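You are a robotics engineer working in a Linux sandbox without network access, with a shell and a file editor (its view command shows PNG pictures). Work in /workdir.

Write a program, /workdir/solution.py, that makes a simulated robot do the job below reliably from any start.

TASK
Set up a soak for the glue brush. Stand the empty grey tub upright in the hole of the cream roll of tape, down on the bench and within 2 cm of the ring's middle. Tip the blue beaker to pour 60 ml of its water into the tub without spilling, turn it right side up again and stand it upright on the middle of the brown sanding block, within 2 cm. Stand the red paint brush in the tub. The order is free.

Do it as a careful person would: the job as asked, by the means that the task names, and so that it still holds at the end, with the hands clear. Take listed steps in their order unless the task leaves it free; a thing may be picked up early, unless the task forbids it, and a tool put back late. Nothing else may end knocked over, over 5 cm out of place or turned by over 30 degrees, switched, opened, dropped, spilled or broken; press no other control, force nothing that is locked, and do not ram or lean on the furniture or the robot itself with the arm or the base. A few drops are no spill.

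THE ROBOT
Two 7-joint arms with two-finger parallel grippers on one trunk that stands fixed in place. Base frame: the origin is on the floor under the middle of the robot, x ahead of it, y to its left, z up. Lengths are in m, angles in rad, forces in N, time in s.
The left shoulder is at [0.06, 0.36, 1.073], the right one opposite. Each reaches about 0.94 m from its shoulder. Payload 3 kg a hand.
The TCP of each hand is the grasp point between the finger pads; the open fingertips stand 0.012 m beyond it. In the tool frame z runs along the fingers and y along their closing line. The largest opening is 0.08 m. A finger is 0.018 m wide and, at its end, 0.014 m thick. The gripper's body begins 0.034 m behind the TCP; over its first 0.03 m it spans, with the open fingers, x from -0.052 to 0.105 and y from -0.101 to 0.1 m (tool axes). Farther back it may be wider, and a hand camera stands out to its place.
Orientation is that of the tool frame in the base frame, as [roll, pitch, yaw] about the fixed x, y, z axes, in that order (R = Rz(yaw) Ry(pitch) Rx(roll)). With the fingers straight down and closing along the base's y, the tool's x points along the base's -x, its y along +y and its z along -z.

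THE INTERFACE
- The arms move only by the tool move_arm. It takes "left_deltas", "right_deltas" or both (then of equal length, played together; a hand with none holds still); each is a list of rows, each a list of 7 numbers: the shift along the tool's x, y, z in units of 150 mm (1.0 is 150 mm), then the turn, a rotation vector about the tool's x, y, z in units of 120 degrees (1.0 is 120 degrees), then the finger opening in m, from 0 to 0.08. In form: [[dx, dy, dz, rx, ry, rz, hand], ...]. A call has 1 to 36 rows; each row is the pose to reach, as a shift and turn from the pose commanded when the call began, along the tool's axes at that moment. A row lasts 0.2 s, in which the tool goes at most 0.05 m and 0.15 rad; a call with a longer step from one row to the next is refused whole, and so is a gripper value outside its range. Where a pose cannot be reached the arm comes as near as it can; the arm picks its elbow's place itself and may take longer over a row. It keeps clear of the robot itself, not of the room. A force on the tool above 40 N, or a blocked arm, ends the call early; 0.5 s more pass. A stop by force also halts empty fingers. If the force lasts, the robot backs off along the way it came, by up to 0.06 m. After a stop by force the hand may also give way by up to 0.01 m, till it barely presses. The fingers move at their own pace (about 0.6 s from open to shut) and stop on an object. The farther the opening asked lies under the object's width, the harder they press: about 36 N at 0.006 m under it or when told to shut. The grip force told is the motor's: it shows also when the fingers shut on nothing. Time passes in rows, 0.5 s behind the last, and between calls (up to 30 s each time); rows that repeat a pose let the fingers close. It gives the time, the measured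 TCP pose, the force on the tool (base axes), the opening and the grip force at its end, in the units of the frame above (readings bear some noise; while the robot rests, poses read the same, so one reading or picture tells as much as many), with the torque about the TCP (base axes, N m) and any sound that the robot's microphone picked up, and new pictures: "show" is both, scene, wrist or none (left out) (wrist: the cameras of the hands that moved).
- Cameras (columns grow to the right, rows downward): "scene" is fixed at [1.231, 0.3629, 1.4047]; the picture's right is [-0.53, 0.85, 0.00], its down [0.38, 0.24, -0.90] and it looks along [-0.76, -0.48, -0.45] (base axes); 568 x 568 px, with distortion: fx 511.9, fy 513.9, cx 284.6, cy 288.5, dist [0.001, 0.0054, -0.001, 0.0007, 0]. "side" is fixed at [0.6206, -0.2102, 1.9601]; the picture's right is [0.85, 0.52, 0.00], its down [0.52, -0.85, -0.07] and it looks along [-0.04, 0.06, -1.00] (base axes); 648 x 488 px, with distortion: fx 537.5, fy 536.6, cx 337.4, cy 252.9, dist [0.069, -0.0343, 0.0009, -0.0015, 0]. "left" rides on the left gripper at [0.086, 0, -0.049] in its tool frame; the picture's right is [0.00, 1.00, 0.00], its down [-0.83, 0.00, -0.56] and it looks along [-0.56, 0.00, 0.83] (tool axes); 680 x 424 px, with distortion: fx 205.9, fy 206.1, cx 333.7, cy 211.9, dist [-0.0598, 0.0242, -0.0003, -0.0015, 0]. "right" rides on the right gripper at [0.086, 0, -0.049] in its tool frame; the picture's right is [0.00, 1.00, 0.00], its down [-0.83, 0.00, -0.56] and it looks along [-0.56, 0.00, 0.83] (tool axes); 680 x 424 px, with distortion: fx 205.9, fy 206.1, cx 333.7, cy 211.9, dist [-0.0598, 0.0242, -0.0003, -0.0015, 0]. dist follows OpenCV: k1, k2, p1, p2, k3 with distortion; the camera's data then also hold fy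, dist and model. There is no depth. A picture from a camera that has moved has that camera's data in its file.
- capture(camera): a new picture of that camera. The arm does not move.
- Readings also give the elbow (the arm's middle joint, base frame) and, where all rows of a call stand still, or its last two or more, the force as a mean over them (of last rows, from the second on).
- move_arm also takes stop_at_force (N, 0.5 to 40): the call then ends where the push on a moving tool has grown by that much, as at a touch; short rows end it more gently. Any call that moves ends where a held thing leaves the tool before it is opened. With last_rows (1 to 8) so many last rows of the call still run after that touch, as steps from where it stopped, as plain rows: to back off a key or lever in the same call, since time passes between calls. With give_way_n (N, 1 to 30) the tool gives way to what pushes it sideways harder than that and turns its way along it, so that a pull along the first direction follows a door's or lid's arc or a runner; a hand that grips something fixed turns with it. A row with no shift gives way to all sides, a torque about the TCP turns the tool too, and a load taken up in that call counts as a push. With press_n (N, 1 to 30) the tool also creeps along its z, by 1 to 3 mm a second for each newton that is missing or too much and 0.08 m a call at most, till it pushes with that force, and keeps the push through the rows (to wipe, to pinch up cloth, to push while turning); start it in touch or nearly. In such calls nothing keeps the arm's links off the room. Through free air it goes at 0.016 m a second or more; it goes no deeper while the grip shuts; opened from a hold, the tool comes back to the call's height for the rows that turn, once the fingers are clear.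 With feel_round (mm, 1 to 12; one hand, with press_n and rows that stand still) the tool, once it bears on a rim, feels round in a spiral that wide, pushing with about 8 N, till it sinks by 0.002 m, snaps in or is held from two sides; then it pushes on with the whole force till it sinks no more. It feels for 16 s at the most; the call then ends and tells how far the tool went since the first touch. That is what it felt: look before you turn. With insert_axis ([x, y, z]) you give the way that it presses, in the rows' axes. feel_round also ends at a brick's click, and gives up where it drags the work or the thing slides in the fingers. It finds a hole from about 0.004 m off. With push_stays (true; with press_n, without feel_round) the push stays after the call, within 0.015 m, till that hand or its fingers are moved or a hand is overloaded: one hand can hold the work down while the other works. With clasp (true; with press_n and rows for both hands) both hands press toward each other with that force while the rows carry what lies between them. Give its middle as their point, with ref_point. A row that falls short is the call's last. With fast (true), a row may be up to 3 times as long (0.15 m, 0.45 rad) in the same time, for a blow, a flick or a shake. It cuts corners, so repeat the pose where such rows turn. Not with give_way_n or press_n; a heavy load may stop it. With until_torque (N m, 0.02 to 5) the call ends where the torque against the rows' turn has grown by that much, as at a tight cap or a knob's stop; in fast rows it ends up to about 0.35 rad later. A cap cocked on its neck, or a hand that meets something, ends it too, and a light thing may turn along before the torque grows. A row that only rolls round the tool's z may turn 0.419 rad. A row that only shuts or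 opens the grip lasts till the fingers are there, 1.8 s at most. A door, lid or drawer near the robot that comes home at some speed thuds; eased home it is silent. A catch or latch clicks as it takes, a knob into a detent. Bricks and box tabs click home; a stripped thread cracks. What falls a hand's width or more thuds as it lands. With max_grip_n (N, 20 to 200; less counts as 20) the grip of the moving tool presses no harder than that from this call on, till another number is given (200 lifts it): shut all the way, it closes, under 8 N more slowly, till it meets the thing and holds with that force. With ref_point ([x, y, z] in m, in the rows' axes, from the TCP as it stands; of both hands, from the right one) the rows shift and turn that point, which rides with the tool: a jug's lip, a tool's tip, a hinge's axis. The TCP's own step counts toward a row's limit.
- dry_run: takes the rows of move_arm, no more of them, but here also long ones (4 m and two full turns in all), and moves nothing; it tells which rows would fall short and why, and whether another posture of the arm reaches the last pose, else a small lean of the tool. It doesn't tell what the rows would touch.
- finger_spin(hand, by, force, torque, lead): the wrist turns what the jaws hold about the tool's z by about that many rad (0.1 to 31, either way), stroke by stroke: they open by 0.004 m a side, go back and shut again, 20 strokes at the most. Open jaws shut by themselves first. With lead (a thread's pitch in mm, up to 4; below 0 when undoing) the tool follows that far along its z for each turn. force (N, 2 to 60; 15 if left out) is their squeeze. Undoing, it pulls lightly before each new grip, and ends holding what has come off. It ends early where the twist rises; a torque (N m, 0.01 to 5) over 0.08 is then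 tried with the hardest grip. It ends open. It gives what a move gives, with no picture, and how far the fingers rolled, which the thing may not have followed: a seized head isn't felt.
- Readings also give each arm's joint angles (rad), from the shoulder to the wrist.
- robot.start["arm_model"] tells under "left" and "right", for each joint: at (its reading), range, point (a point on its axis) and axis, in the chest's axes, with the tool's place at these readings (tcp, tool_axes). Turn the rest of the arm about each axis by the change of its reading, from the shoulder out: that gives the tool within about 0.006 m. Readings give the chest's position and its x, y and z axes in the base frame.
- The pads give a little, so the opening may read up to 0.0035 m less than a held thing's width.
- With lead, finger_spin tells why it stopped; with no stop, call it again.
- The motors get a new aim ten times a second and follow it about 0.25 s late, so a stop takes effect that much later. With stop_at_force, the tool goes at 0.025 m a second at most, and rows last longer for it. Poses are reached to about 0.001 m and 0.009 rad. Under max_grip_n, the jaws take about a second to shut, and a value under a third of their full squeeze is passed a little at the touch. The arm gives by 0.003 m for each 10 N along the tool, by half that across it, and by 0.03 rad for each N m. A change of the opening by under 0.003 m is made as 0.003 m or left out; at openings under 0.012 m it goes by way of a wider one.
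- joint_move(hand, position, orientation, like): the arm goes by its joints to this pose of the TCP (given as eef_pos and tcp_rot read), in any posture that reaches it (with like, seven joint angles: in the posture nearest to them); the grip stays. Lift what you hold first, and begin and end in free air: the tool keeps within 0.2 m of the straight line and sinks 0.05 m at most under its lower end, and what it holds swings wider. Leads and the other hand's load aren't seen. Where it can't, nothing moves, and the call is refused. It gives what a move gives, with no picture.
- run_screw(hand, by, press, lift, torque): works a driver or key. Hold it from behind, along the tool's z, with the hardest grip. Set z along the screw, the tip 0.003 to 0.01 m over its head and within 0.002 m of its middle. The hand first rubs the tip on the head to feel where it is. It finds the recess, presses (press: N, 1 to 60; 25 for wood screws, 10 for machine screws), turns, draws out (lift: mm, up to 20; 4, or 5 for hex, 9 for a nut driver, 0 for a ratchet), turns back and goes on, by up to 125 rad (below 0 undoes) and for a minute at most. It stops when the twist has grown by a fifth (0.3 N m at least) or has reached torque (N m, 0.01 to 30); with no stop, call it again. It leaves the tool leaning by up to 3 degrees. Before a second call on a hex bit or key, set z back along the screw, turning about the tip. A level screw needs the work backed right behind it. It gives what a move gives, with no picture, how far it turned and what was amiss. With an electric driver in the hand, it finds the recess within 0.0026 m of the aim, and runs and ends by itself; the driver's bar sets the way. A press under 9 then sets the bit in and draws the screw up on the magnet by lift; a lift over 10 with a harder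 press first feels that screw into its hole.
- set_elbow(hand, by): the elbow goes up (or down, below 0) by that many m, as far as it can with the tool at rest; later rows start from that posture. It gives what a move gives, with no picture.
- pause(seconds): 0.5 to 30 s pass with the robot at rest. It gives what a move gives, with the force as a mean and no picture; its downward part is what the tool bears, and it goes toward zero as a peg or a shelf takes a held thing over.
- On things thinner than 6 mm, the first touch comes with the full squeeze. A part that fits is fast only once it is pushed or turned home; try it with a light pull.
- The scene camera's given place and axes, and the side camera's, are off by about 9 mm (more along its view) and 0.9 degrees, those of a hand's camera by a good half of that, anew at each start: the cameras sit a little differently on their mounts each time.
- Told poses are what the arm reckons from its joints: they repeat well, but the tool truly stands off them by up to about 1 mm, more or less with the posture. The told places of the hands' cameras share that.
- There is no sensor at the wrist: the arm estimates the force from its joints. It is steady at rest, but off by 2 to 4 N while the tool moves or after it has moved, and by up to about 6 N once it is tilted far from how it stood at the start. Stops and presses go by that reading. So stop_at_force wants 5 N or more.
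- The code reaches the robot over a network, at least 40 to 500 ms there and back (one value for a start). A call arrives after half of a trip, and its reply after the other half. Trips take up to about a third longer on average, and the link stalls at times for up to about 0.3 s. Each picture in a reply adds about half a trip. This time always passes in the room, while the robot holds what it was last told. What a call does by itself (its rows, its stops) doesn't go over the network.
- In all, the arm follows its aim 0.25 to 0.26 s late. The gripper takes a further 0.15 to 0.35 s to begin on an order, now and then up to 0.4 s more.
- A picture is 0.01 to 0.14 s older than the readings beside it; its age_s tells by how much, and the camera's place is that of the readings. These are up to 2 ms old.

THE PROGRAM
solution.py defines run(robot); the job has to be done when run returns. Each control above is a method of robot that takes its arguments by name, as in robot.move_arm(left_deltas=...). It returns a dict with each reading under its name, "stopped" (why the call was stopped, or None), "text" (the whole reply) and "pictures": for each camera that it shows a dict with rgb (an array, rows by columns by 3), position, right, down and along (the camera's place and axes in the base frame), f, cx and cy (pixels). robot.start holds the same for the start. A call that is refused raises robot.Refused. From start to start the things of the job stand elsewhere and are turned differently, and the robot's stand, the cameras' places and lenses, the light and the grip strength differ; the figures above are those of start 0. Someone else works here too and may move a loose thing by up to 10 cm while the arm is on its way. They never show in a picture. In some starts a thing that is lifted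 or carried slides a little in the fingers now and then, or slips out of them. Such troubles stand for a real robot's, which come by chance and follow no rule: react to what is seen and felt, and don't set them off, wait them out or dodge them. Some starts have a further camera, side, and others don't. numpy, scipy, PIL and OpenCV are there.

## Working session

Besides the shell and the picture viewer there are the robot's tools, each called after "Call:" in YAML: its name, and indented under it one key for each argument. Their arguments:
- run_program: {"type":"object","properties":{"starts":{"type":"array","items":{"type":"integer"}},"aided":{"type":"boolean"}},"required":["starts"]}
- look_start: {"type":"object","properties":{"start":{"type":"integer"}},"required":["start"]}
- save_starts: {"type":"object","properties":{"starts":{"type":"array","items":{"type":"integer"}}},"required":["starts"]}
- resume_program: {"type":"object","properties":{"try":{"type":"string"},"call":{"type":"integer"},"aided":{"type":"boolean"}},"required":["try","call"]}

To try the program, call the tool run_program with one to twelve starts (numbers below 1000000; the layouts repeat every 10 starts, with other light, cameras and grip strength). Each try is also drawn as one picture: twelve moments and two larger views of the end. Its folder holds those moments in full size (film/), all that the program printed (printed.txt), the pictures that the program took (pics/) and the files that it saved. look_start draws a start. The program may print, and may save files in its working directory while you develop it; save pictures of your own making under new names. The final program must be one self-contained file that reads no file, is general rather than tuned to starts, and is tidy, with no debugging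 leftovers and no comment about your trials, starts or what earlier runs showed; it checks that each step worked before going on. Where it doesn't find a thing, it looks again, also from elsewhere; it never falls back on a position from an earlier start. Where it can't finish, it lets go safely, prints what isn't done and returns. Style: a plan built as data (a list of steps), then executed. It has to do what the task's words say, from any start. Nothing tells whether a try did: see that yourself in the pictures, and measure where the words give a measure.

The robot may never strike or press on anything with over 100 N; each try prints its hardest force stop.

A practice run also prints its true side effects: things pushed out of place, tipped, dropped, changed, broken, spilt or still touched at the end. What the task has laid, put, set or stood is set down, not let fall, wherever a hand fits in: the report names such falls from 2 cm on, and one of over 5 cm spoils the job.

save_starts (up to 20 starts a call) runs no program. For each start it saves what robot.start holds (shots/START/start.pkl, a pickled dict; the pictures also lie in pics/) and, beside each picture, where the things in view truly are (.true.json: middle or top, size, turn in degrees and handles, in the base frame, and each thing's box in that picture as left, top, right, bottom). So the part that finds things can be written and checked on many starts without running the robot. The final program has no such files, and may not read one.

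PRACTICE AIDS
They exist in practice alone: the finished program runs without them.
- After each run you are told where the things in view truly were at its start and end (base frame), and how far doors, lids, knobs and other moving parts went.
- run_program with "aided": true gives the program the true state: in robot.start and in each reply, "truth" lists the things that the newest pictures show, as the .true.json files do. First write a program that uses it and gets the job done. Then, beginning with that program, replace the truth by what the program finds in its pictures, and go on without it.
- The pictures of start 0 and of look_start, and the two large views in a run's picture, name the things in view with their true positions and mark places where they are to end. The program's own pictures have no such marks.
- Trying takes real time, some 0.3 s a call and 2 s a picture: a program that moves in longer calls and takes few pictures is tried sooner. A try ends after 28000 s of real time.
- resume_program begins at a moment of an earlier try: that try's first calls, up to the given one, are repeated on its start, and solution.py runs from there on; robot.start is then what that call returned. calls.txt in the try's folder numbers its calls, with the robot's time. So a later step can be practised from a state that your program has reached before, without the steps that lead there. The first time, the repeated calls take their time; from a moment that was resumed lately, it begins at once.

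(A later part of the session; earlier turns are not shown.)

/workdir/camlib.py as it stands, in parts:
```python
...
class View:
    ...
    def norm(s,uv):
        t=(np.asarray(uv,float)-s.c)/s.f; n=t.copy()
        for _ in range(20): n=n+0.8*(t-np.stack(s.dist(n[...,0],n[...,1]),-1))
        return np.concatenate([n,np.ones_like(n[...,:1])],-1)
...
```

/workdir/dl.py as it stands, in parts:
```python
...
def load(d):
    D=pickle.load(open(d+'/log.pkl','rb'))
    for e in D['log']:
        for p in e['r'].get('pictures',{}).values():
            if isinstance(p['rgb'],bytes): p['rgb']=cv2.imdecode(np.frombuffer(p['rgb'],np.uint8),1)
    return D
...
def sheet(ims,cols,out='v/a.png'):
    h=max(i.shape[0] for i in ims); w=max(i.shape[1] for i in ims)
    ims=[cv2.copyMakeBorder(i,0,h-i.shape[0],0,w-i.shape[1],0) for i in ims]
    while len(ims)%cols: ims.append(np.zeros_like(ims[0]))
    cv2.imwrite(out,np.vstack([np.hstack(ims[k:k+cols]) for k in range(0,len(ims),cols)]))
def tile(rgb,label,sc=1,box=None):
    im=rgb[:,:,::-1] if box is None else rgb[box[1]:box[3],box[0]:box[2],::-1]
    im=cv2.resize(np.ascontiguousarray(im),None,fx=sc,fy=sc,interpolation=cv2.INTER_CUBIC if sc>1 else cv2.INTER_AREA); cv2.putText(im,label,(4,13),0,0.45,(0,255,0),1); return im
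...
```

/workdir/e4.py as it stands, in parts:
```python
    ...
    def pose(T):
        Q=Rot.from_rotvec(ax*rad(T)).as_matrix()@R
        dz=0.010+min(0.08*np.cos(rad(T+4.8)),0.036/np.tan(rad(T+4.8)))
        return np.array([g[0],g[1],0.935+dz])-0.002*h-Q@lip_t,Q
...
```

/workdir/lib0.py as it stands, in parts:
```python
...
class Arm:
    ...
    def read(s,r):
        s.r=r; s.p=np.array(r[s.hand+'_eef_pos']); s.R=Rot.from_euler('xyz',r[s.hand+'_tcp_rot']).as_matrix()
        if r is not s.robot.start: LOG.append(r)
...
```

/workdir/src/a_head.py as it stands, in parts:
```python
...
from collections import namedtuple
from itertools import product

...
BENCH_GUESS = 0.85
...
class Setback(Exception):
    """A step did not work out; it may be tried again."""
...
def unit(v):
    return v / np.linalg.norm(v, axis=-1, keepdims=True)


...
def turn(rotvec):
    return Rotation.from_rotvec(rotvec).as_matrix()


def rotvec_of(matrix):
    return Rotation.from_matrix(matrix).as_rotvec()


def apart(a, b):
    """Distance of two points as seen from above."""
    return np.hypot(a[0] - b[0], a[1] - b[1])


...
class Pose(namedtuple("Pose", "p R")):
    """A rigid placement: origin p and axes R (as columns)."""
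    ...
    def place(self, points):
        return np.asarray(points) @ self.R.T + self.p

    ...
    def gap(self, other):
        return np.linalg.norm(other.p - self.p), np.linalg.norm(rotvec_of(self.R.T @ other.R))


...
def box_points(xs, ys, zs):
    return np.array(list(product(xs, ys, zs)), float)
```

View /workdir/v/a.png

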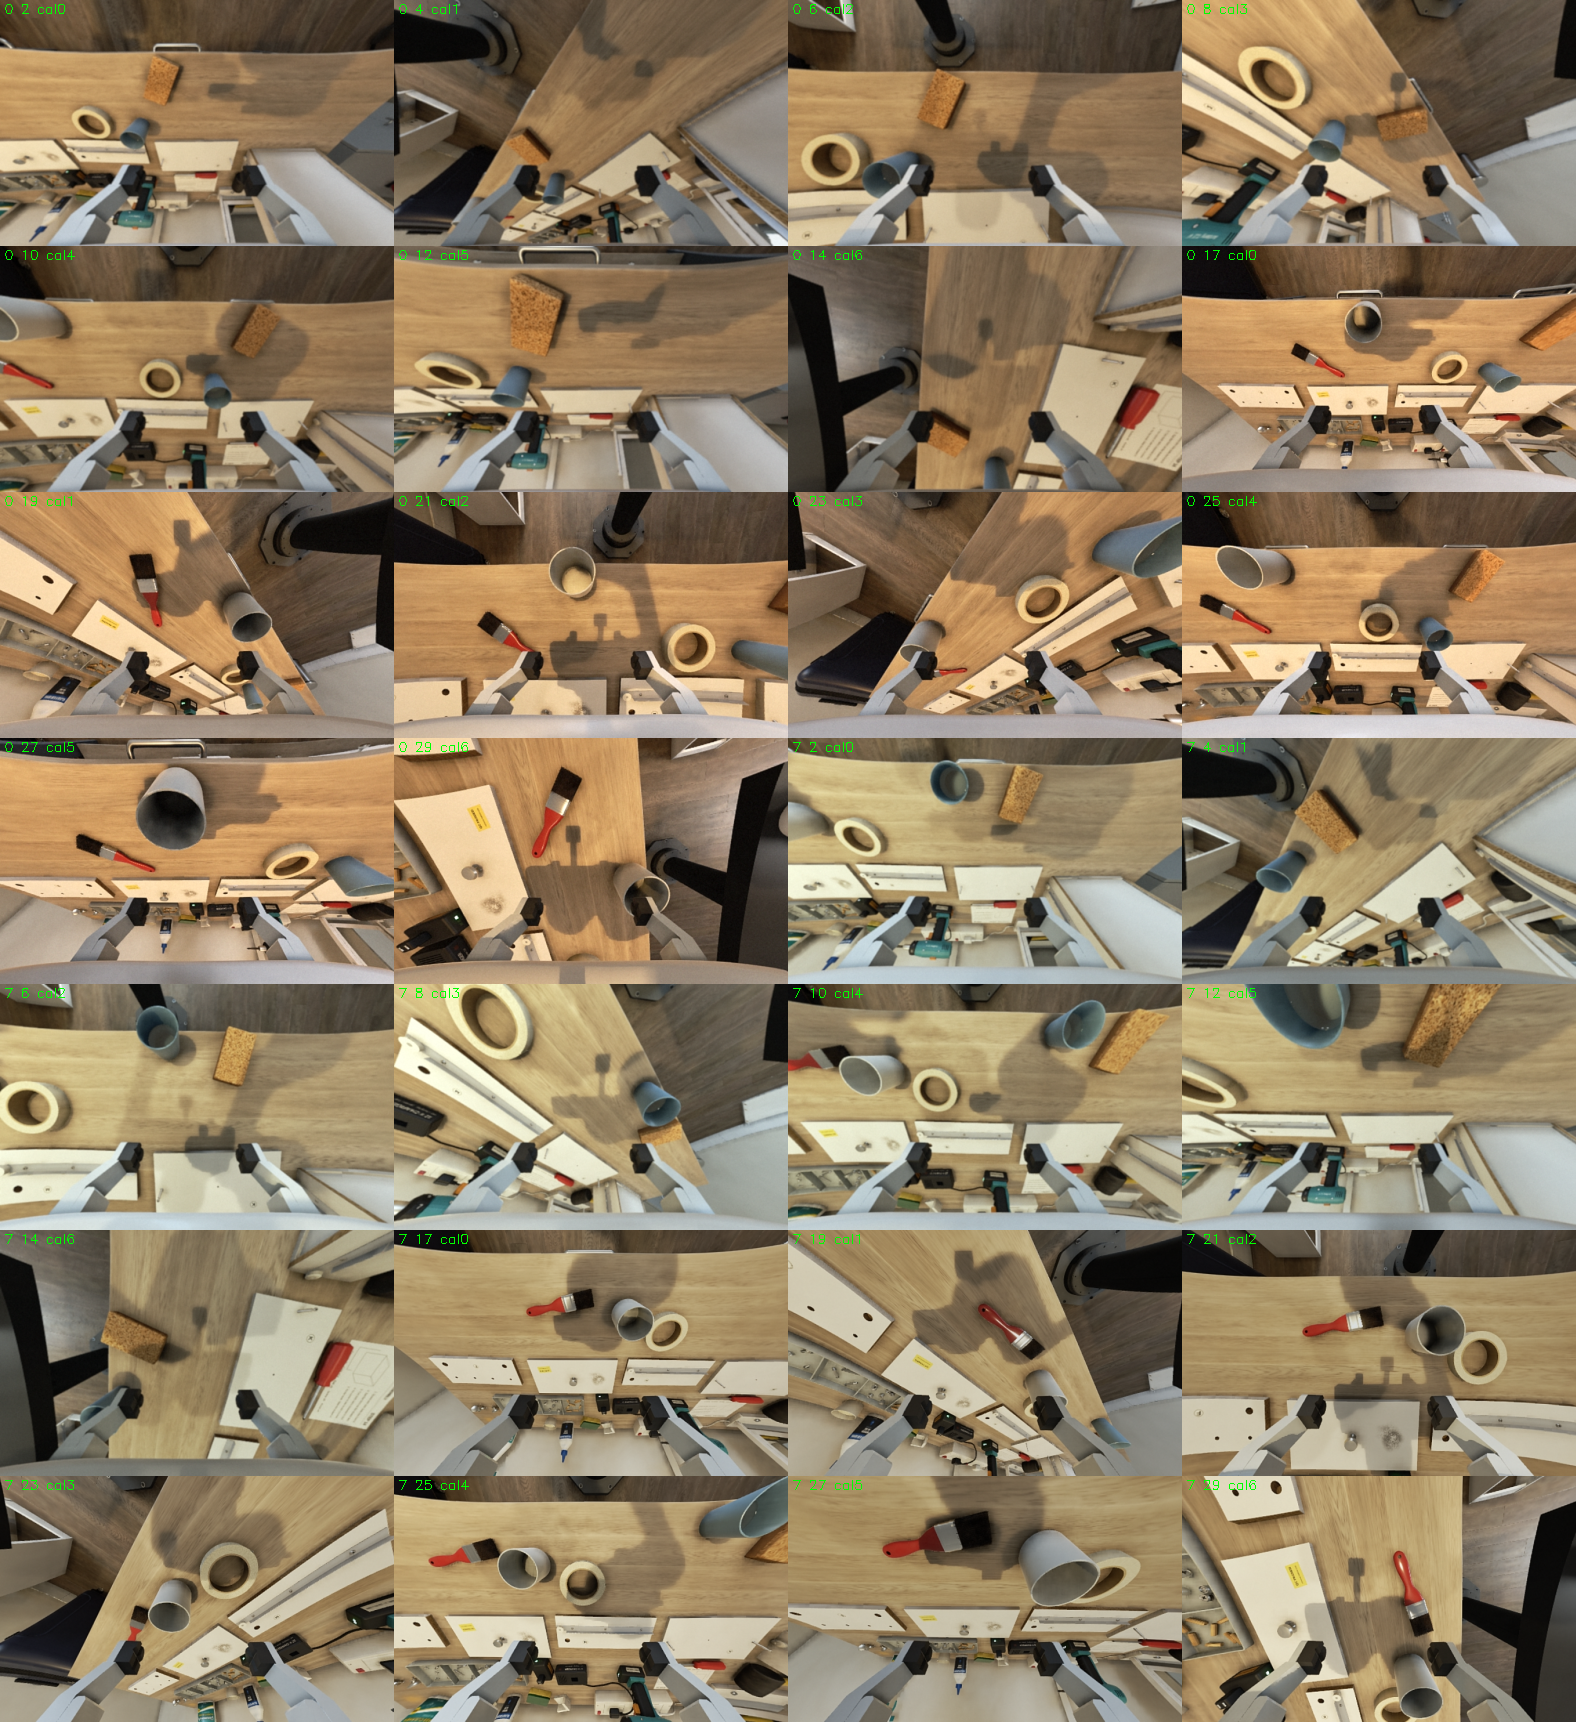

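```bash
cd /workdir && cat > src/d_camera.py <<'E'
# ---------------------------------------------------------------- the hand cameras

FINGER_PARTS = [
    np.vstack([box_points([-0.011, 0.011], [-0.002, 0.016], [0.014]),
               box_points([-0.012, 0.012], [-0.002, 0.020], [-0.012])]),
    np.vstack([box_points([-0.012, 0.012], [0.0, 0.020], [-0.008]),
               box_points([-0.014, 0.014], [0.002, 0.029], [-0.04])]),
]
PALM = box_points([-0.02, 0.0], np.linspace(-0.11, 0.11, 12), [-0.034])


class View:
    """One picture of a hand camera, with the camera's corrected pose."""

    def __init__(self, picture, tool, opening, mount):
        self.rgb, self.tool, self.opening = picture["rgb"], tool, opening
        self.focal = np.array([picture["f"], picture.get("fy", picture["f"])])
        self.centre = np.array([picture["cx"], picture["cy"]])
        self.dist = np.array(picture.get("dist", np.zeros(5)), float)
        axes = np.column_stack([picture["right"], picture["down"], picture["along"]])
        self.told = Pose(np.array(picture["position"], float), Rotation.from_matrix(axes).as_matrix())
        self.pose = self.told @ mount

    def distort(self, xy):
        k1, k2, p1, p2, k3 = self.dist
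        x, y = xy[..., 0], xy[..., 1]
        r2 = x * x + y * y
        gain = 1 + r2 * (k1 + r2 * (k2 + r2 * k3))
        return np.stack([x * gain + 2 * p1 * x * y + p2 * (r2 + 2 * x * x),
                         y * gain + p1 * (r2 + 2 * y * y) + 2 * p2 * x * y], -1)

    def project(self, points):
        local = (points - self.pose.p) @ self.pose.R
        xy = np.clip(local[..., :2] / np.maximum(local[..., 2:], 1e-4), -3, 3)
        return self.distort(xy) * self.focal + self.centre

    def rays(self, pixels):
        """Directions of pixels in the camera's own axes."""
        goal = (pixels - self.centre) / self.focal
        xy = goal
        for _ in range(20):
            xy = xy + 0.8 * (goal - self.distort(xy))
        return np.concatenate([xy, np.ones_like(xy[..., :1])], -1)

    def from_above(self, xs, ys, z):
        """The pixel of each point of a level grid; xs run down the rows, ys along the columns."""
        grid = np.stack(np.broadcast_arrays(xs[:, None], ys, z), -1)
        return self.project(grid).astype(np.float32)


def sample(image, pixels):
    """Interpolate an image at an array of pixels; it is zero outside."""
    grid = pixels.astype(np.float32).reshape(len(pixels), -1, 2)
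    return cv2.remap(image, grid, None, cv2.INTER_LINEAR).reshape(pixels.shape[:-1] + image.shape[2:])
E
cat > c1.py <<'E'
import sys,time
for f in ('a_head','d_camera'): exec(open(f'src/{f}.py').read())
from dl import *
ID=Pose(np.zeros(3),np.eye(3))
def views_of(d,side,mount=ID):
    D=load(d); out=[]; op=0.08
    for e in D['log']:
        if e['side']!=side: continue
        op=e['r'].get(side+'_opening',op)
        if e['r'].get('pictures'):
            v=View(e['r']['pictures'][side],Pose(*e['pose']),op,mount); v.tag=e['tag']; v.truth={t['name']:t for t in e['r'].get('truth',[])}; out.append(v)
    return out
def feats(v,step=0.001):
    xs=np.arange(0.45,1.0,step); ys=v.tool.p[1]+np.arange(-0.35,0.35,step)
    px=v.from_above(xs,ys,0.85)
    g=np.log(cv2.cvtColor(v.rgb,cv2.COLOR_RGB2GRAY).astype(np.float32)+8)
    top=cv2.remap(g,px,None,cv2.INTER_CUBIC)
    hp=cv2.GaussianBlur(top,(0,0),0.8)-cv2.GaussianBlur(top,(0,0),10)
    hp/=np.sqrt(cv2.GaussianBlur(hp*hp,(0,0),12))+0.01
    im=np.clip(128+50*hp,0,255).astype(np.uint8)
    m=((px[...,0]>8)&(px[...,0]<v.rgb.shape[1]-8)&(px[...,1]>8)&(px[...,1]<265)).astype(np.uint8)
    k,d=cv2.SIFT_create(2500,contrastThreshold=0.02).detectAndCompute(im,m)
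    pt=np.array([p.pt for p in k])
    return v.rays(sample(px,pt).astype(float)),d,pt*step+[ys[0],xs[0]],im*m
def match(a,b):
    mm=np.array([(p.queryIdx,p.trainIdx) for p,q in cv2.BFMatcher().knnMatch(a[1],b[1],k=2) if p.distance<0.8*q.distance]).reshape(-1,2)
    mm=mm[np.linalg.norm(a[2][mm[:,0]]-b[2][mm[:,1]],axis=1)<0.03]
    return a[0][mm[:,0]],b[0][mm[:,1]]
def solve(V,M):
    def res(x):
        mt=Pose(x[:3],turn(x[3:6])); C=[v.told@mt for v in V]; o=[]
        for (i,j),(a,b) in M.items():
            da=a@C[i].R.T; db=b@C[j].R.T; ta=(x[6]-C[i].p[2])/da[:,2:]; tb=(x[6]-C[j].p[2])/db[:,2:]
            o.append(((C[i].p+da*ta-C[j].p-db*tb)[:,:2]/np.hypot(ta,tb)*200).ravel())
        return np.concatenate(o)
    r=least_squares(res,np.r_[np.zeros(6),0.85],loss='soft_l1',f_scale=0.5,x_scale=0.01)
    r=least_squares(res,r.x,loss='cauchy',f_scale=0.4,x_scale=0.01)
    return r.x,int((np.abs(r.fun).reshape(-1,2).max(1)<0.7).sum()),len(r.fun)//2
def show(x): return f"{np.round(x[:3]*1000,1)} {np.round(np.degrees(x[3:6]),2)} z {x[6]:.4f}"
if __name__=='__main__':
    np.set_printoptions(suppress=True,floatmode='fixed',precision=2)
    out={}
    for d in sorted(glob.glob('runs/010_start*')):
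        for side in('left','right'):
            V=views_of(d,side); t=time.time(); F=[feats(v) for v in V]
            M={(i,j):match(F[i],F[j]) for i in range(len(V)) for j in range(i)}
            x,n,N=solve(V,M); out[int(d.split('start')[1]),side]=x
            s=f"{d[-7:]} {side[0]} {show(x)} n {n}/{N} |"
            for sub in((0,1,2,3),(0,2,5,6),(1,2,5,6),(0,1,2,5,6)):
                y,n,_=solve(V,{k:m for k,m in M.items() if set(k)<=set(sub)})
                e=np.linalg.norm((Pose(y[:3],turn(y[3:6])).place([0,0.044,0.089])-Pose(x[:3],turn(x[3:6])).place([0,0.044,0.089])))
                s+=f" {e*1000:.1f}mm/{np.degrees(np.linalg.norm(y[3:6]-x[3:6])):.2f}/{n}"
            print(s,round(time.time()-t,1))
    pickle.dump(out,open('cal7.pkl','wb'))
    sheet([cv2.cvtColor(f[3],8) for f in F[:6]],3)
E
python3 c1.py
```

```text
_start0 l [ 0.70 -1.10  2.30] [-0.01  0.10 -0.21] z 0.8510 n 233/639 | 2.5mm/0.33/78 1.8mm/0.40/115 1.7mm/0.39/85 1.6mm/0.30/181 1.4
_start0 r [ 1.70  0.40 -6.20] [-0.45 -0.23  0.24] z 0.8489 n 189/490 | 0.7mm/0.20/46 1.4mm/0.29/55 1.1mm/0.56/47 0.3mm/0.16/102 1.3
_start1 l [-2.70  4.40  6.50] [-0.23 -0.04  0.39] z 0.8506 n 665/1219 | 1.3mm/0.14/199 0.5mm/0.05/296 0.8mm/0.12/231 0.2mm/0.08/499 1.4
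_start1 r [1.80 0.60 4.60] [-0.21  0.13 -0.30] z 0.8504 n 351/765 | 1.2mm/0.14/107 1.1mm/0.15/125 1.1mm/0.14/67 0.5mm/0.13/195 1.3
start12 l [-0.50  0.10 17.20] [-0.18 -0.03 -0.19] z 0.8510 n 386/736 | 0.4mm/0.08/96 0.9mm/0.14/156 0.9mm/0.04/107 0.5mm/0.03/258 1.4
start12 r [-0.20  2.90 -9.50] [ 0.23 -0.13  0.10] z 0.8500 n 292/635 | 2.6mm/0.35/63 0.8mm/0.15/120 1.3mm/0.45/89 0.9mm/0.15/206 1.3
_start3 l [-2.30  3.80 -4.50] [0.04 0.23 0.06] z 0.8509 n 501/1375 | 0.5mm/0.08/150 0.8mm/0.12/226 0.8mm/0.13/160 0.4mm/0.08/364 1.4
_start3 r [-0.50 -2.20 -2.10] [-0.52 -0.37 -0.26] z 0.8495 n 559/1001 | 0.2mm/0.07/206 0.2mm/0.07/266 0.4mm/0.07/162 0.2mm/0.06/367 1.3
_start4 l [-5.20  2.00  4.10] [-0.06  0.14  0.24] z 0.8509 n 373/1299 | 18.1mm/0.54/129 15.8mm/1.27/126 9.6mm/2.98/286 5.6mm/0.59/530 1.6
_start4 r [ 3.40 -0.50  0.10] [ 0.30 -0.12 -0.01] z 0.8496 n 687/1164 | 2.4mm/0.33/265 0.5mm/0.09/398 0.9mm/0.12/202 0.7mm/0.06/500 1.3
_start5 l [-2.50  4.30 -7.50] [-0.08 -0.21 -0.03] z 0.8510 n 254/513 | 0.2mm/0.11/64 1.4mm/0.14/83 1.2mm/0.22/74 1.1mm/0.14/162 1.4
_start5 r [ -3.10  -3.00 -11.70] [-0.11 -0.59 -0.09] z 0.8489 n 386/815 | 0.5mm/0.18/102 0.6mm/0.25/128 0.6mm/0.27/96 0.5mm/0.19/226 1.4
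_start6 l [-3.40  2.70  3.50] [-0.69 -0.32 -0.53] z 0.8509 n 468/1192 | 0.7mm/0.09/173 14.8mm/1.00/193 10.1mm/4.03/327 14.6mm/1.10/190 1.5
_start6 r [ 3.00 -1.50  0.50] [0.11 0.16 0.03] z 0.8488 n 478/912 | 0.6mm/0.11/181 0.5mm/0.08/302 0.8mm/0.24/148 0.6mm/0.07/371 1.3
_start7 l [ 2.30  2.40 -0.40] [-0.36  0.44 -0.58] z 0.8507 n 354/1124 | 12.8mm/1.82/201 16.8mm/1.36/108 35.5mm/2.14/110 4.3mm/0.46/438 1.4
_start7 r [0.40 0.80 9.00] [-0.15 -0.60 -0.45] z 0.8493 n 546/957 | 0.4mm/0.06/202 0.3mm/0.09/340 0.8mm/0.22/148 0.3mm/0.08/415 1.3
_start8 l [ -4.30   0.20 -12.90] [-0.26  0.67  0.42] z 0.8794 n 215/463 | 2.4mm/0.30/33 5.1mm/0.72/109 1.6mm/0.60/151 2.5mm/0.54/183 1.5
_start8 r [2.20 0.30 1.00] [-0.53  0.02 -0.21] z 0.8496 n 434/840 | 1.5mm/0.12/123 1.0mm/0.07/193 1.3mm/0.32/98 1.0mm/0.09/254 1.4
_start9 l [-2.70  1.70  4.50] [0.04 0.29 0.09] z 0.8511 n 146/341 | 1.8mm/0.30/29 1.0mm/0.26/59 0.7mm/0.12/36 0.5mm/0.06/85 1.4
_start9 r [-0.70 -0.60 -0.80] [-0.57 -0.18 -0.02] z 0.8500 n 212/480 | 2.1mm/0.44/42 2.1mm/0.20/70 1.8mm/0.44/67 0.3mm/0.11/133 1.4
```

```bash
cd /workdir && cat > c2.py <<'E'
from c1 import *
def solve2(V,M,plane=True):
    I=np.concatenate([np.full(len(a),i) for (i,j),(a,b) in M.items()]); J=np.concatenate([np.full(len(a),j) for (i,j),(a,b) in M.items()])
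    A=np.vstack([a for a,b in M.values()]); B=np.vstack([b for a,b in M.values()])
    def geo(x):
        mt=Pose(x[:3],turn(x[3:6])); C=[v.told@mt for v in V]; P=np.array([c.p for c in C]); R=np.array([c.R for c in C])
        a=unit(np.einsum('nij,nj->ni',R[I],A)); b=unit(np.einsum('nij,nj->ni',R[J],B)); n=np.cross(a,b); base=P[J]-P[I]; nn=(n*n).sum(1)+1e-9
        ta=(np.cross(base,b)*n).sum(1)/nn; tb=(np.cross(base,a)*n).sum(1)/nn
        return (base*n).sum(1)/np.sqrt(nn)/np.hypot(ta,tb)*200, P[I,2]+ta*a[:,2], np.sqrt(nn)/np.hypot(ta,tb)*200/np.abs(a[:,2])
    pri=np.array([0.005,0.005,0.012,.008,.008,.008])
    f=lambda x:np.r_[geo(x)[0],0.3*x/pri]
    r=least_squares(f,np.zeros(6),loss='soft_l1',f_scale=0.5,x_scale=0.01)
    r=least_squares(f,r.x,loss='cauchy',f_scale=0.4,x_scale=0.01)
    e,z,w=geo(r.x); ok=np.abs(e)<0.8; x=r.x
    zs=np.arange(0.83,0.87,0.0005); z0=zs[np.argmax([np.exp(-((z[ok]-q)/0.002)**2).sum() for q in zs])]
    if plane:
        on=ok&(np.abs(z-z0)<0.005)
        def g(x):
            e,z,w=geo(x[:6]); return np.r_[e,((z-x[6])*w)[on],0.3*x[:6]/pri]
        r=least_squares(g,np.r_[x,z0],loss='cauchy',f_scale=0.4,x_scale=0.01); x,z0=r.x[:6],r.x[6]
    return np.r_[x,z0],int(ok.sum()),len(e)
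if __name__=='__main__':
    np.set_printoptions(suppress=True,floatmode='fixed',precision=2)
    out={}; pl=int(sys.argv[1])
    for d in sorted(glob.glob('runs/010_start*')):
        for side in('left','right'):
            V=views_of(d,side); t=time.time(); F=[feats(v) for v in V]
            M={(i,j):match(F[i],F[j]) for i in range(len(V)) for j in range(i)}
            x,n,N=solve2(V,M,pl); out[int(d.split('start')[1]),side]=x
            s=f"{d[-7:]} {side[0]} {show(x)} n {n}/{N} |"
            for sub in((0,1,2,3),(0,2,5,6),(0,1,2,5,6),(0,1,2,3,5)):
                y,n,_=solve2(V,{k:m for k,m in M.items() if set(k)<=set(sub)},pl)
                e=np.linalg.norm((Pose(y[:3],turn(y[3:6])).place([0,0.044,0.089])-Pose(x[:3],turn(x[3:6])).place([0,0.044,0.089])))
                s+=f" {e*1000:.1f}mm/{np.degrees(np.linalg.norm(y[3:6]-x[3:6])):.2f}"
            print(s,round(time.time()-t,1))
    pickle.dump(out,open(f'cal7_{pl}.pkl','wb'))
E
python3 c2.py 0; python3 c2.py 1
cat > c3.py <<'E'
from c1 import *
cal=pickle.load(open('cal7_1.pkl','rb')); ims=[]
for (s,side),x in cal.items():
    V=views_of(f'runs/010_start{s}',side,Pose(x[:3],turn(x[3:6])))
    med=np.median([v.rgb for v in V],0).astype(np.uint8); v=V[0]
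    ys=np.arange(0.03,0.07,0.0002); zs=np.arange(0.02,-0.03,-0.0002); row=[]
    for sg in(-1,1):
        P=np.stack(np.broadcast_arrays(0.009,(ys*sg)[::sg][None],zs[:,None]),-1)
        im=cv2.remap(med,v.project(v.tool.place(P)).astype(np.float32),None,cv2.INTER_CUBIC)
        c=50 if sg>0 else len(ys)-51
        im[::6,c]=(0,255,0); im[40,::6]=(0,255,0); im[100,::6]=(0,255,0)
        row.append(im)
    ims.append(tile(np.hstack(row),f'{s} {side}'))
sheet(ims,4)
E
python3 c3.py
```

```text
_start0 l [ 0.20 -0.50  2.70] [ 0.12  0.20 -0.21] z 0.8510 n 570/639 | 1.1mm/0.17 0.6mm/0.14 0.4mm/0.18 0.3mm/0.10 1.4
_start0 r [ 1.50  0.40 -5.60] [-0.46 -0.19  0.21] z 0.8485 n 405/490 | 0.6mm/0.15 1.2mm/0.21 0.4mm/0.12 1.0mm/0.13 1.4
_start1 l [-2.80  4.50  6.60] [-0.23 -0.02  0.36] z 0.8505 n 1137/1219 | 1.2mm/0.21 0.5mm/0.16 0.3mm/0.13 0.3mm/0.19 1.4
_start1 r [1.60 0.50 4.70] [-0.23  0.15 -0.33] z 0.8500 n 650/765 | 1.0mm/0.15 0.2mm/0.07 0.4mm/0.07 0.2mm/0.05 1.4
start12 l [-1.10  0.60 17.30] [-0.13  0.07 -0.16] z 0.8510 n 663/736 | 1.0mm/0.14 0.9mm/0.18 0.1mm/0.03 0.7mm/0.09 1.3
start12 r [-0.50  3.10 -9.70] [ 0.24 -0.09  0.07] z 0.8500 n 546/635 | 2.6mm/0.35 1.1mm/0.34 1.1mm/0.20 0.4mm/0.14 1.3
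_start3 l [-2.30  3.60 -4.40] [0.00 0.23 0.06] z 0.8505 n 1280/1375 | 0.2mm/0.13 0.6mm/0.23 0.3mm/0.16 1.0mm/0.19 1.4
_start3 r [-0.40 -1.90 -1.90] [-0.47 -0.38 -0.27] z 0.8495 n 883/1001 | 0.3mm/0.09 0.3mm/0.14 0.4mm/0.11 0.3mm/0.11 1.3
_start4 l [-5.00  1.80  3.70] [-0.14  0.06  0.21] z 0.8510 n 1204/1299 | 0.6mm/0.09 0.5mm/0.14 0.5mm/0.13 0.5mm/0.15 1.5
_start4 r [ 3.30 -1.40 -0.10] [ 0.15 -0.10  0.01] z 0.8495 n 1083/1164 | 1.6mm/0.14 0.5mm/0.13 0.6mm/0.10 0.4mm/0.06 1.4
_start5 l [-1.80  4.10 -7.60] [-0.11 -0.29 -0.01] z 0.8510 n 474/513 | 0.8mm/0.06 1.4mm/0.35 0.6mm/0.10 0.3mm/0.07 1.3
_start5 r [ -3.50  -3.20 -11.80] [-0.19 -0.53 -0.09] z 0.8490 n 697/815 | 1.4mm/0.20 2.3mm/0.41 1.0mm/0.22 0.8mm/0.09 1.3
_start6 l [-4.10  3.50  3.70] [-0.65 -0.25 -0.53] z 0.8510 n 1127/1192 | 0.6mm/0.07 0.7mm/0.08 0.6mm/0.09 0.5mm/0.08 1.4
_start6 r [ 3.40 -1.60  0.40] [0.08 0.13 0.06] z 0.8490 n 793/912 | 1.3mm/0.20 0.7mm/0.12 0.6mm/0.05 0.6mm/0.09 1.3
_start7 l [ 2.40  1.60 -1.60] [-0.54  0.37 -0.64] z 0.8505 n 1037/1124 | 0.6mm/0.09 0.2mm/0.16 0.4mm/0.11 0.4mm/0.09 1.4
_start7 r [0.70 0.70 9.00] [-0.16 -0.63 -0.42] z 0.8490 n 852/957 | 0.7mm/0.07 0.4mm/0.13 0.5mm/0.11 0.7mm/0.14 1.3
_start8 l [ -4.30   0.10 -12.70] [-0.27  0.72  0.48] z 0.8510 n 412/463 | 2.0mm/0.29 0.9mm/0.10 0.2mm/0.08 0.3mm/0.07 1.4
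_start8 r [2.00 0.20 1.00] [-0.57  0.06 -0.20] z 0.8495 n 729/840 | 1.5mm/0.15 0.8mm/0.19 0.4mm/0.06 0.4mm/0.08 1.3
_start9 l [-3.30  0.40  5.10] [-0.09  0.43  0.18] z 0.8500 n 270/341 | 1.8mm/0.21 1.8mm/0.41 0.3mm/0.07 1.2mm/0.16 1.4
_start9 r [-0.30  0.10 -1.20] [-0.54 -0.19  0.03] z 0.8505 n 381/480 | 0.8mm/0.24 2.2mm/0.56 0.9mm/0.25 0.9mm/0.15 1.3
_start0 l [ 0.30 -1.10  2.30] [ 0.00  0.17 -0.22] z 0.8508 n 570/639 | 1.7mm/0.21 0.6mm/0.17 0.8mm/0.18 0.5mm/0.11 1.4
_start0 r [ 1.40  0.40 -5.80] [-0.47 -0.18  0.21] z 0.8486 n 405/490 | 0.4mm/0.16 0.6mm/0.12 0.1mm/0.10 0.7mm/0.08 1.3
_start1 l [-2.80  4.60  6.60] [-0.22 -0.02  0.37] z 0.8506 n 1137/1219 | 1.0mm/0.13 0.2mm/0.10 0.4mm/0.10 0.3mm/0.10 1.4
_start1 r [1.70 0.60 4.70] [-0.20  0.13 -0.32] z 0.8503 n 650/765 | 0.5mm/0.07 0.3mm/0.10 0.1mm/0.08 0.3mm/0.07 1.4
start12 l [-0.90  0.50 17.10] [-0.15  0.02 -0.19] z 0.8512 n 663/736 | 0.7mm/0.10 0.8mm/0.09 0.3mm/0.05 0.3mm/0.05 1.4
start12 r [-0.50  3.10 -9.80] [ 0.22 -0.08  0.08] z 0.8500 n 546/635 | 2.2mm/0.32 0.5mm/0.14 1.1mm/0.15 0.3mm/0.08 1.4
_start3 l [-2.20  3.70 -4.50] [-0.00  0.21  0.03] z 0.8507 n 1280/1375 | 0.3mm/0.09 0.4mm/0.16 0.2mm/0.11 0.8mm/0.14 1.5
_start3 r [-0.40 -2.20 -2.20] [-0.53 -0.38 -0.26] z 0.8495 n 883/1001 | 0.1mm/0.06 0.2mm/0.07 0.2mm/0.05 0.3mm/0.06 1.4
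_start4 l [-4.90  1.90  3.80] [-0.11  0.05  0.20] z 0.8508 n 1204/1299 | 0.6mm/0.12 0.3mm/0.09 0.4mm/0.08 0.6mm/0.12 1.5
_start4 r [ 3.50 -1.00  0.10] [ 0.21 -0.13 -0.01] z 0.8494 n 1083/1164 | 2.1mm/0.23 0.3mm/0.11 0.8mm/0.07 0.5mm/0.05 1.4
_start5 l [-1.90  4.40 -7.70] [-0.09 -0.28 -0.03] z 0.8510 n 474/513 | 1.0mm/0.13 1.1mm/0.10 0.8mm/0.06 0.2mm/0.06 1.4
_start5 r [ -3.40  -3.20 -11.80] [-0.16 -0.55 -0.11] z 0.8488 n 697/815 | 0.7mm/0.21 1.5mm/0.32 0.9mm/0.18 0.7mm/0.08 1.4
_start6 l [-4.00  3.40  3.50] [-0.66 -0.29 -0.54] z 0.8512 n 1127/1192 | 0.4mm/0.07 0.6mm/0.10 0.4mm/0.07 0.3mm/0.01 1.5
_start6 r [ 3.30 -1.50  0.30] [0.10 0.15 0.06] z 0.8488 n 793/912 | 0.8mm/0.11 0.6mm/0.05 0.6mm/0.03 0.3mm/0.04 1.4
_start7 l [ 2.40  2.00 -1.10] [-0.46  0.37 -0.63] z 0.8505 n 1037/1124 | 0.6mm/0.10 0.2mm/0.10 0.6mm/0.08 0.5mm/0.10 1.5
_start7 r [0.60 0.70 8.90] [-0.16 -0.61 -0.43] z 0.8492 n 852/957 | 0.7mm/0.07 0.3mm/0.11 0.2mm/0.06 0.6mm/0.11 1.4
_start8 l [ -4.10   0.10 -12.90] [-0.27  0.67  0.46] z 0.8508 n 412/463 | 2.2mm/0.30 1.3mm/0.10 0.4mm/0.11 0.6mm/0.03 1.5
_start8 r [2.40 0.40 1.00] [-0.52 -0.00 -0.22] z 0.8495 n 729/840 | 1.5mm/0.14 0.7mm/0.13 0.4mm/0.08 0.3mm/0.07 1.5
_start9 l [-2.90  1.10  4.70] [-0.04  0.33  0.12] z 0.8507 n 270/341 | 1.3mm/0.26 1.8mm/0.28 0.2mm/0.03 0.8mm/0.03 1.5
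_start9 r [-0.70 -0.30 -1.00] [-0.55 -0.14 -0.02] z 0.8501 n 381/480 | 1.4mm/0.36 1.7mm/0.34 0.5mm/0.11 0.4mm/0.08 1.4
```

View /workdir/v/a.png

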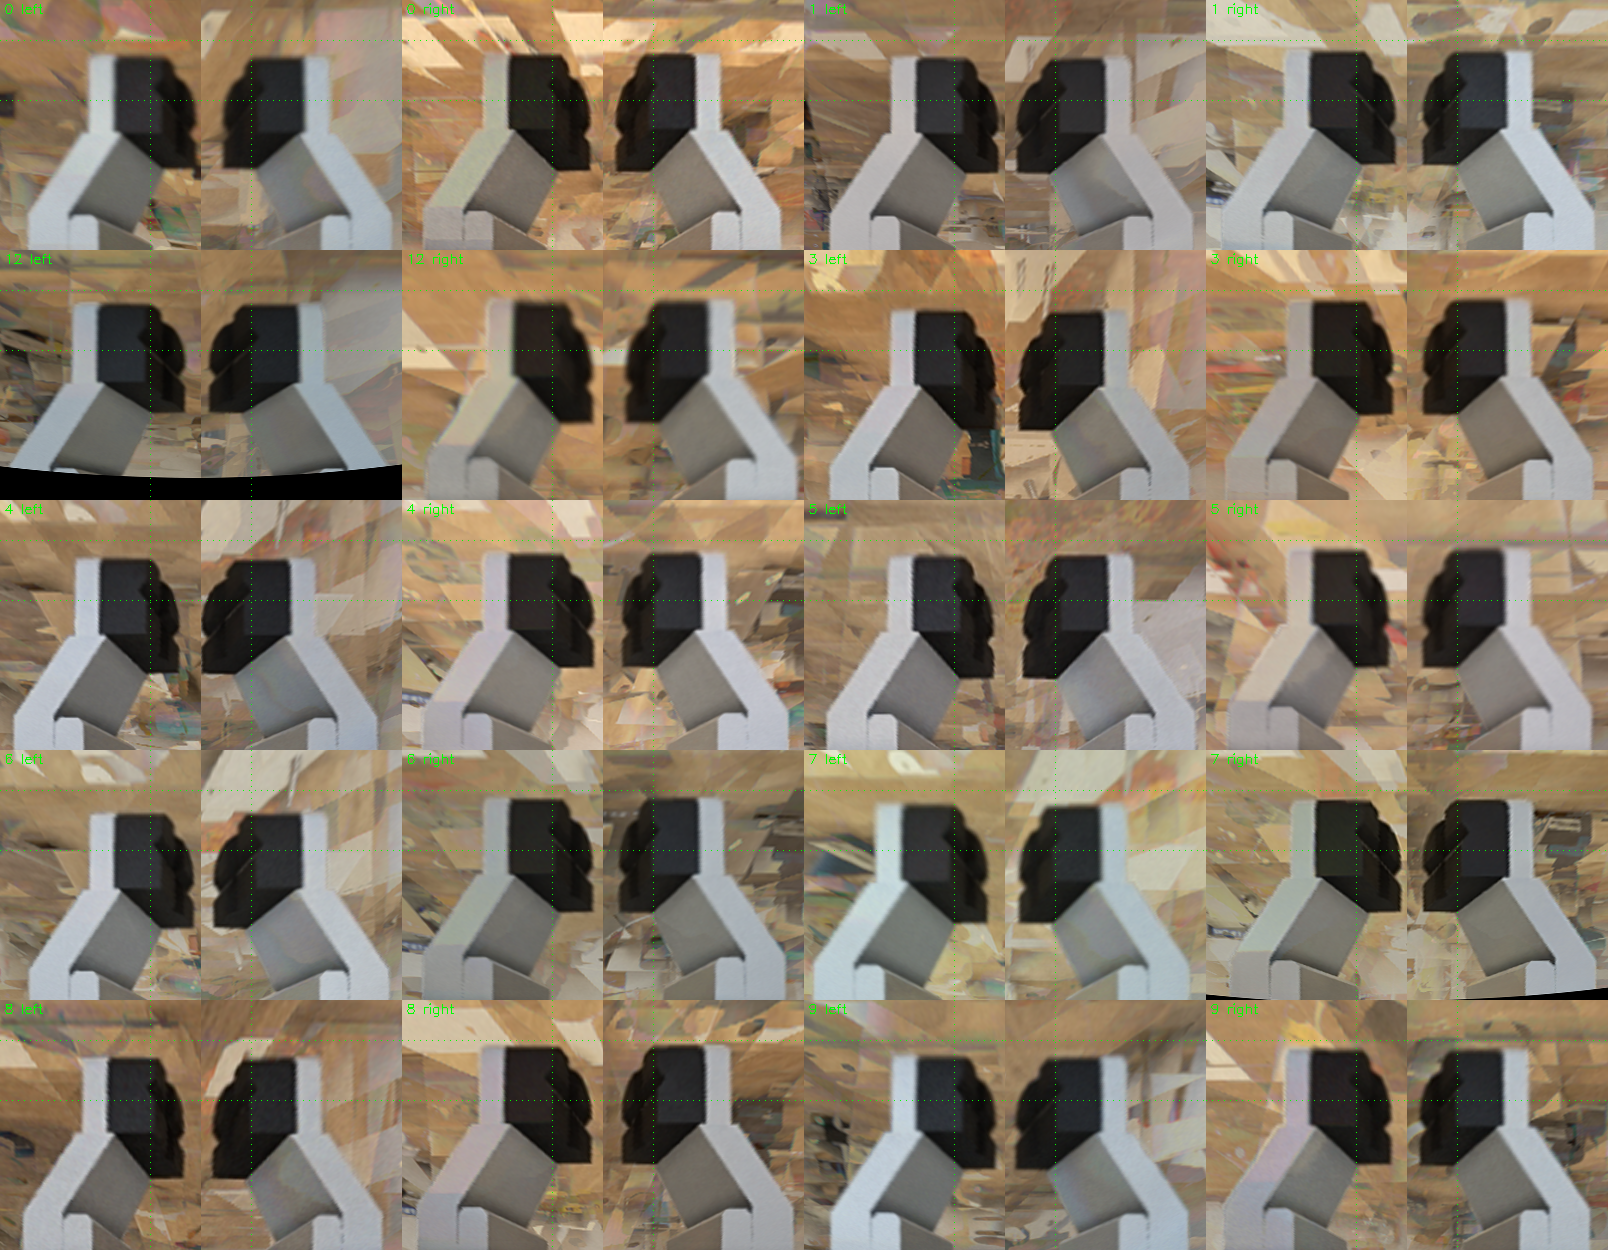

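```bash
cd /workdir && cat > c4.py <<'E'
from c2 import *
def pad_corners(v,med):
    """pixels of the pads' outer front corners"""
    grey=cv2.cvtColor(med,cv2.COLOR_RGB2GRAY).astype(np.float32); out=[]; st=0.0001
    for sg in(-1,1):
        ys=v.opening/2+np.arange(0.003,0.015,st); zs=np.arange(-0.004,0.016,st)
        P=np.stack(np.broadcast_arrays(0.009,sg*ys,zs[:,None]),-1)
        im=cv2.GaussianBlur(sample(grey,v.project(v.tool.place(P))),(0,0),3)
        y=np.argmax(np.gradient(im[:90].mean(0)))
        z=np.argmax(np.gradient(im[:,max(0,y-55):y-10].mean(1)))
        out.append((ys[y]-v.opening/2,zs[z]))
    return np.array(out)
if __name__=='__main__':
    cal=pickle.load(open('cal7_1.pkl','rb')); A=[]
    for (s,side),x in cal.items():
        V=views_of(f'runs/010_start{s}',side,Pose(x[:3],turn(x[3:6])))
        med=np.median([v.rgb for v in V],0).astype(np.uint8)
        c=pad_corners(V[0],med)*1000; A.append(c); print(s,side,np.round(c.ravel(),1),'dy %.1f half %.1f z %.1f'%((c[1,0]-c[0,0])/2,c[:,0].mean(),c[:,1].mean()))
    A=np.array(A); print(A[::2].mean(0),A[1::2].mean(0))
E
python3 c4.py
```

```text
0 left [ 7.3  8.9 10.7  8.6] dy 1.7 half 9.0 z 8.7
0 right [8.9 9.2 8.5 9.4] dy -0.2 half 8.7 z 9.3
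1 left [ 7.8  8.6 10.1  8.4] dy 1.1 half 8.9 z 8.5
1 right [9.5 9.9 9.9 9.8] dy 0.2 half 9.7 z 9.8
12 left [10.7  9.4  9.6  9.2] dy -0.5 half 10.1 z 9.3
12 right [ 8.   9.8 11.1 10. ] dy 1.5 half 9.5 z 9.9
3 left [8.1 7.9 9.8 7.8] dy 0.9 half 8.9 z 7.8
3 right [ 8.9  9.9  9.8 10.2] dy 0.4 half 9.3 z 10.0
4 left [10.3  8.4  7.9  8.1] dy -1.2 half 9.1 z 8.2
4 right [8.9 9.4 9.7 9.6] dy 0.4 half 9.3 z 9.5
5 left [ 8.4  9.  10.7  9. ] dy 1.1 half 9.5 z 9.0
5 right [ 8.8 10.1  9.6 10.3] dy 0.4 half 9.2 z 10.2
6 left [ 7.3  7.3 10.2  7.3] dy 1.4 half 8.7 z 7.3
6 right [ 8.9 10.3  9.2 10.5] dy 0.2 half 9.0 z 10.4
7 left [10.5  9.2  9.   9.1] dy -0.7 half 9.7 z 9.1
7 right [ 8.2 10.1 10.3 10.1] dy 1.0 half 9.2 z 10.1
8 left [8.8 8.5 9.1 8.5] dy 0.2 half 8.9 z 8.5
8 right [ 9.8 10.8 10.6 11.1] dy 0.4 half 10.2 z 10.9
9 left [7.7 8.9 9.4 8.6] dy 0.9 half 8.5 z 8.7
9 right [ 9.5 10.2  9.3 10.2] dy -0.1 half 9.4 z 10.2
[[8.69 8.61]
 [9.65 8.46]] [[ 8.94  9.97]
 [ 9.8  10.12]]
```

```bash
cd /workdir && cat >> src/d_camera.py <<'E'


def grey_of(rgb):
    return cv2.cvtColor(rgb, cv2.COLOR_RGB2GRAY).astype(np.float32)


def blur(image, sigma):
    return cv2.GaussianBlur(image, (0, 0), sigma)


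def soften(misses, scale):
    """Residuals whose squares level off beyond `scale`, so that outliers count for little."""
    return np.sign(misses) * scale * np.sqrt(np.log1p((misses / scale) ** 2))


def landmarks(view):
    """Features of the bench as seen from above: their rays, descriptors and rough places."""
    xs, ys = np.arange(0.45, 1.0, 0.001), view.tool.p[1] + np.arange(-0.35, 0.35, 0.001)
    pixels = view.from_above(xs, ys, BENCH_GUESS)
    top = cv2.remap(np.log(grey_of(view.rgb) + 8), pixels, None, cv2.INTER_CUBIC)
    grain = blur(top, 0.8) - blur(top, 10)
    grain = np.clip(128 + 50 * grain / (np.sqrt(blur(grain ** 2, 12)) + 0.01), 0, 255).astype(np.uint8)
    clear = (sample(view.clear, pixels) > 0.99).astype(np.uint8)
    keys, descriptors = cv2.SIFT_create(2500, contrastThreshold=0.02).detectAndCompute(
        grain, cv2.erode(clear, np.ones((15, 15))))
    if len(keys) < 20:
        raise Setback("the picture shows too little of the bench")
    places = np.array([key.pt for key in keys])
    return unit(view.rays(sample(pixels, places).astype(float))), descriptors, places


def shared_landmarks(views):
    """For each feature seen twice: the numbers of the two views and the two rays."""
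    marks, pairs = [landmarks(view) for view in views], []
    for i, j in combinations(range(len(views)), 2):
        (rays_i, looks_i, places_i), (rays_j, looks_j, places_j) = marks[i], marks[j]
        for best, second in cv2.BFMatcher().knnMatch(looks_i, looks_j, k=2):
            a, b = best.queryIdx, best.trainIdx
            if best.distance < 0.8 * second.distance and apart(places_i[a], places_j[b]) < 35:
                pairs.append((i, j, rays_i[a], rays_j[b]))
    if len(pairs) < 60:
        raise Setback("the pictures have too little in common")
    return map(np.array, zip(*pairs))


def pad_corners(view, grey):
    """Where the dark pads meet the light fingers at their tips: tool points and their pixels."""
    points, pixels = [], []
    for side in (-1, 1):
        corner = PAD_CORNER * [1, side, 1] + [0, side * view.opening / 2, 0]
        ys, zs = side * np.arange(-60, 61) * 1e-4, np.arange(-130, 71) * 1e-4
        grid = view.project(view.tool.place(corner + np.stack(np.broadcast_arrays(0, ys, zs[:, None]), -1)))
        patch = blur(sample(grey, grid), 3)
        column = np.argmax(np.gradient(patch[:90].mean(0)))
        row = np.argmax(np.gradient(patch[:, max(0, column - 55):max(1, column - 10)].mean(1)))
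        points.append(corner)
        pixels.append(grid[row, column])
    return np.array(points), np.array(pixels)


def calibrate(views):
    """Find how the camera really sits on the hand, and the height of the bench."""
    first, second, rays_a, rays_b = shared_landmarks(views)
    focal, spread = views[0].focal[0], np.array([0.005, 0.005, 0.012, 0.008, 0.008, 0.008])

    def cross_rays(x):
        """By how many pixels the rays miss each other, their height there, and pixels per m of height."""
        for view in views:
            view.pose = view.told @ Pose(x[:3], turn(x[3:6]))
        origins, axes = np.array([v.pose.p for v in views]), np.array([v.pose.R for v in views])
        a, b = (axes[first] @ rays_a[..., None])[..., 0], (axes[second] @ rays_b[..., None])[..., 0]
        normal, base = np.cross(a, b), origins[second] - origins[first]
        sine = np.linalg.norm(normal, axis=1) + 1e-6
        far_a, far_b = ((np.cross(base, ray) * normal).sum(1) / sine ** 2 for ray in (b, a))
        scale = focal / np.hypot(far_a, far_b)
        return (base * normal).sum(1) / sine * scale, origins[first, 2] + far_a * a[:, 2], sine * scale

    def misses(x, tolerance):
        return np.r_[soften(cross_rays(x)[0], tolerance), 0.3 * x[:6] / spread]

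    x = np.zeros(6)
    for tolerance in (3, 0.5):
        x = least_squares(misses, x, args=[tolerance], x_scale=0.01).x
    miss, heights, _ = cross_rays(x)
    if np.sum(np.abs(miss) < 0.8) < 50:
        raise Setback("the pictures do not agree with each other")
    levels = BENCH_GUESS + np.arange(-0.02, 0.02, 0.0005)
    bench = levels[np.exp(-((heights - levels[:, None]) / 0.002) ** 2).sum(1).argmax()]
    on_bench = (np.abs(heights - bench) < 0.005) & (np.abs(miss) < 0.8)
    corners, seen = pad_corners(views[0], np.median([grey_of(view.rgb) for view in views], axis=0))

    def all_misses(x):
        _, heights, weights = cross_rays(x)
        pads = views[0].project(views[0].tool.place(corners)) - seen
        return np.r_[misses(x, 0.4), soften((heights - x[6]) * weights, 0.4)[on_bench],
                     3 * soften(pads.ravel(), 3)]

    x = least_squares(all_misses, np.r_[x, bench], x_scale=0.01).x
    return Pose(x[:3], turn(x[3:6])), x[6]
E
python3 - <<'E'
import re
p='/workdir/src/d_camera.py'; s=open(p).read()
s=s.replace('''PALM = box_points([-0.02, 0.0], np.linspace(-0.11, 0.11, 12), [-0.034])
''','''PALM = box_points([-0.02, 0.021], [-0.105, 0.105], [-0.032, -0.04])
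PAD_CORNER = np.array([0.009, 0.0093, 0.0093])
''')
s=s.replace('''        self.pose = self.told @ mount

''','''        self.pose = self.told @ mount
        self.clear = np.pad(np.ones(np.subtract(self.rgb.shape[:2], 4), np.float32), 2)
        for part, side in product(FINGER_PARTS, (-1, 1)):
            self.hide(tool.place((part + [0, opening / 2, 0]) * [1, side, 1]))
        self.hide(tool.place(PALM))

''',1)
s=s.replace('''    def from_above(''','''    def hide(self, corners):
        """Leave out what lies behind a convex body."""
        pairs = np.array(list(combinations(corners, 2)))
        share = np.linspace(0, 1, 5)[:, None, None]
        pixels = self.project(share * pairs[:, 0] + (1 - share) * pairs[:, 1]).reshape(-1, 2)
        cv2.fillConvexPoly(self.clear, cv2.convexHull(np.round(pixels).astype(np.int32)), 0)

    def from_above(''',1)
open(p,'w').write(s)
p='/workdir/src/a_head.py'; s=open(p).read()
s=s.replace('from itertools import product','from itertools import combinations, product'); open(p,'w').write(s)
E
cat > c5.py <<'E'
from c1 import *
np.set_printoptions(suppress=True,floatmode='fixed',precision=2)
out={}; ims=[]; E=[]
SUBS=((0,2,4,6),(0,3,5,6),(0,2,3,6),(0,1,2,4),(0,2,3,4,6),(0,1,2,3,4),(0,2,4,5,6))
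for d in sorted(glob.glob('runs/010_start*')):
    for side in('left','right'):
        V=views_of(d,side); t=time.time()
        m,z=calibrate(V); out[int(d.split('start')[1]),side]=(tuple(m),z)
        s=f"{d[-7:]} {side[0]} {show(np.r_[m.p,rotvec_of(m.R),z])} {time.time()-t:.1f}s |"; row=[]
        for sub in SUBS:
            V=views_of(d,side); k,zz=calibrate([V[i] for i in sub])
            q=[0,0.05,0.16]; row.append((np.linalg.norm(k.place(q)-m.place(q))*1000,np.degrees(k.gap(m)[1]),abs(zz-z)*1000))
        E.append(row); print(s)
        if len(ims)<6:
            v=views_of(d,side,m)[2]; ims.append(tile((v.rgb*(0.55+0.45*v.clear[...,None])).astype(np.uint8)[230:],s[:9]))
pickle.dump(out,open('cal.pkl','wb')); sheet(ims,2)
E=np.array(E)
for i,sub in enumerate(SUBS): print(sub,'mean',E[:,i].mean(0),'max',E[:,i].max(0))
E
python3 c5.py
```

```text
_start0 l [-1.80 -1.90  2.30] [-0.20  0.35 -0.38] z 0.8508 1.6s |
_start0 r [ 1.70 -0.10 -7.00] [-0.51 -0.26  0.20] z 0.8482 1.6s |
_start1 l [ 7.30  4.70 10.60] [-0.18 -0.15  0.27] z 0.8520 1.6s |
_start1 r [-17.20  -3.70  -1.50] [ 0.02 -2.02 -2.67] z 0.8481 1.8s |Traceback (most recent call last):
  File "/workdir/c5.py", line 11, in <module>
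    V=views_of(d,side); k,zz=calibrate([V[i] for i in sub])
                             ~~~~~~~~~^^^^^^^^^^^^^^^^^^^^^
  File "<string>", line 129, in calibrate
  File "<string>", line 108, in shared_landmarks
c1.Setback: the pictures have too little in common
```

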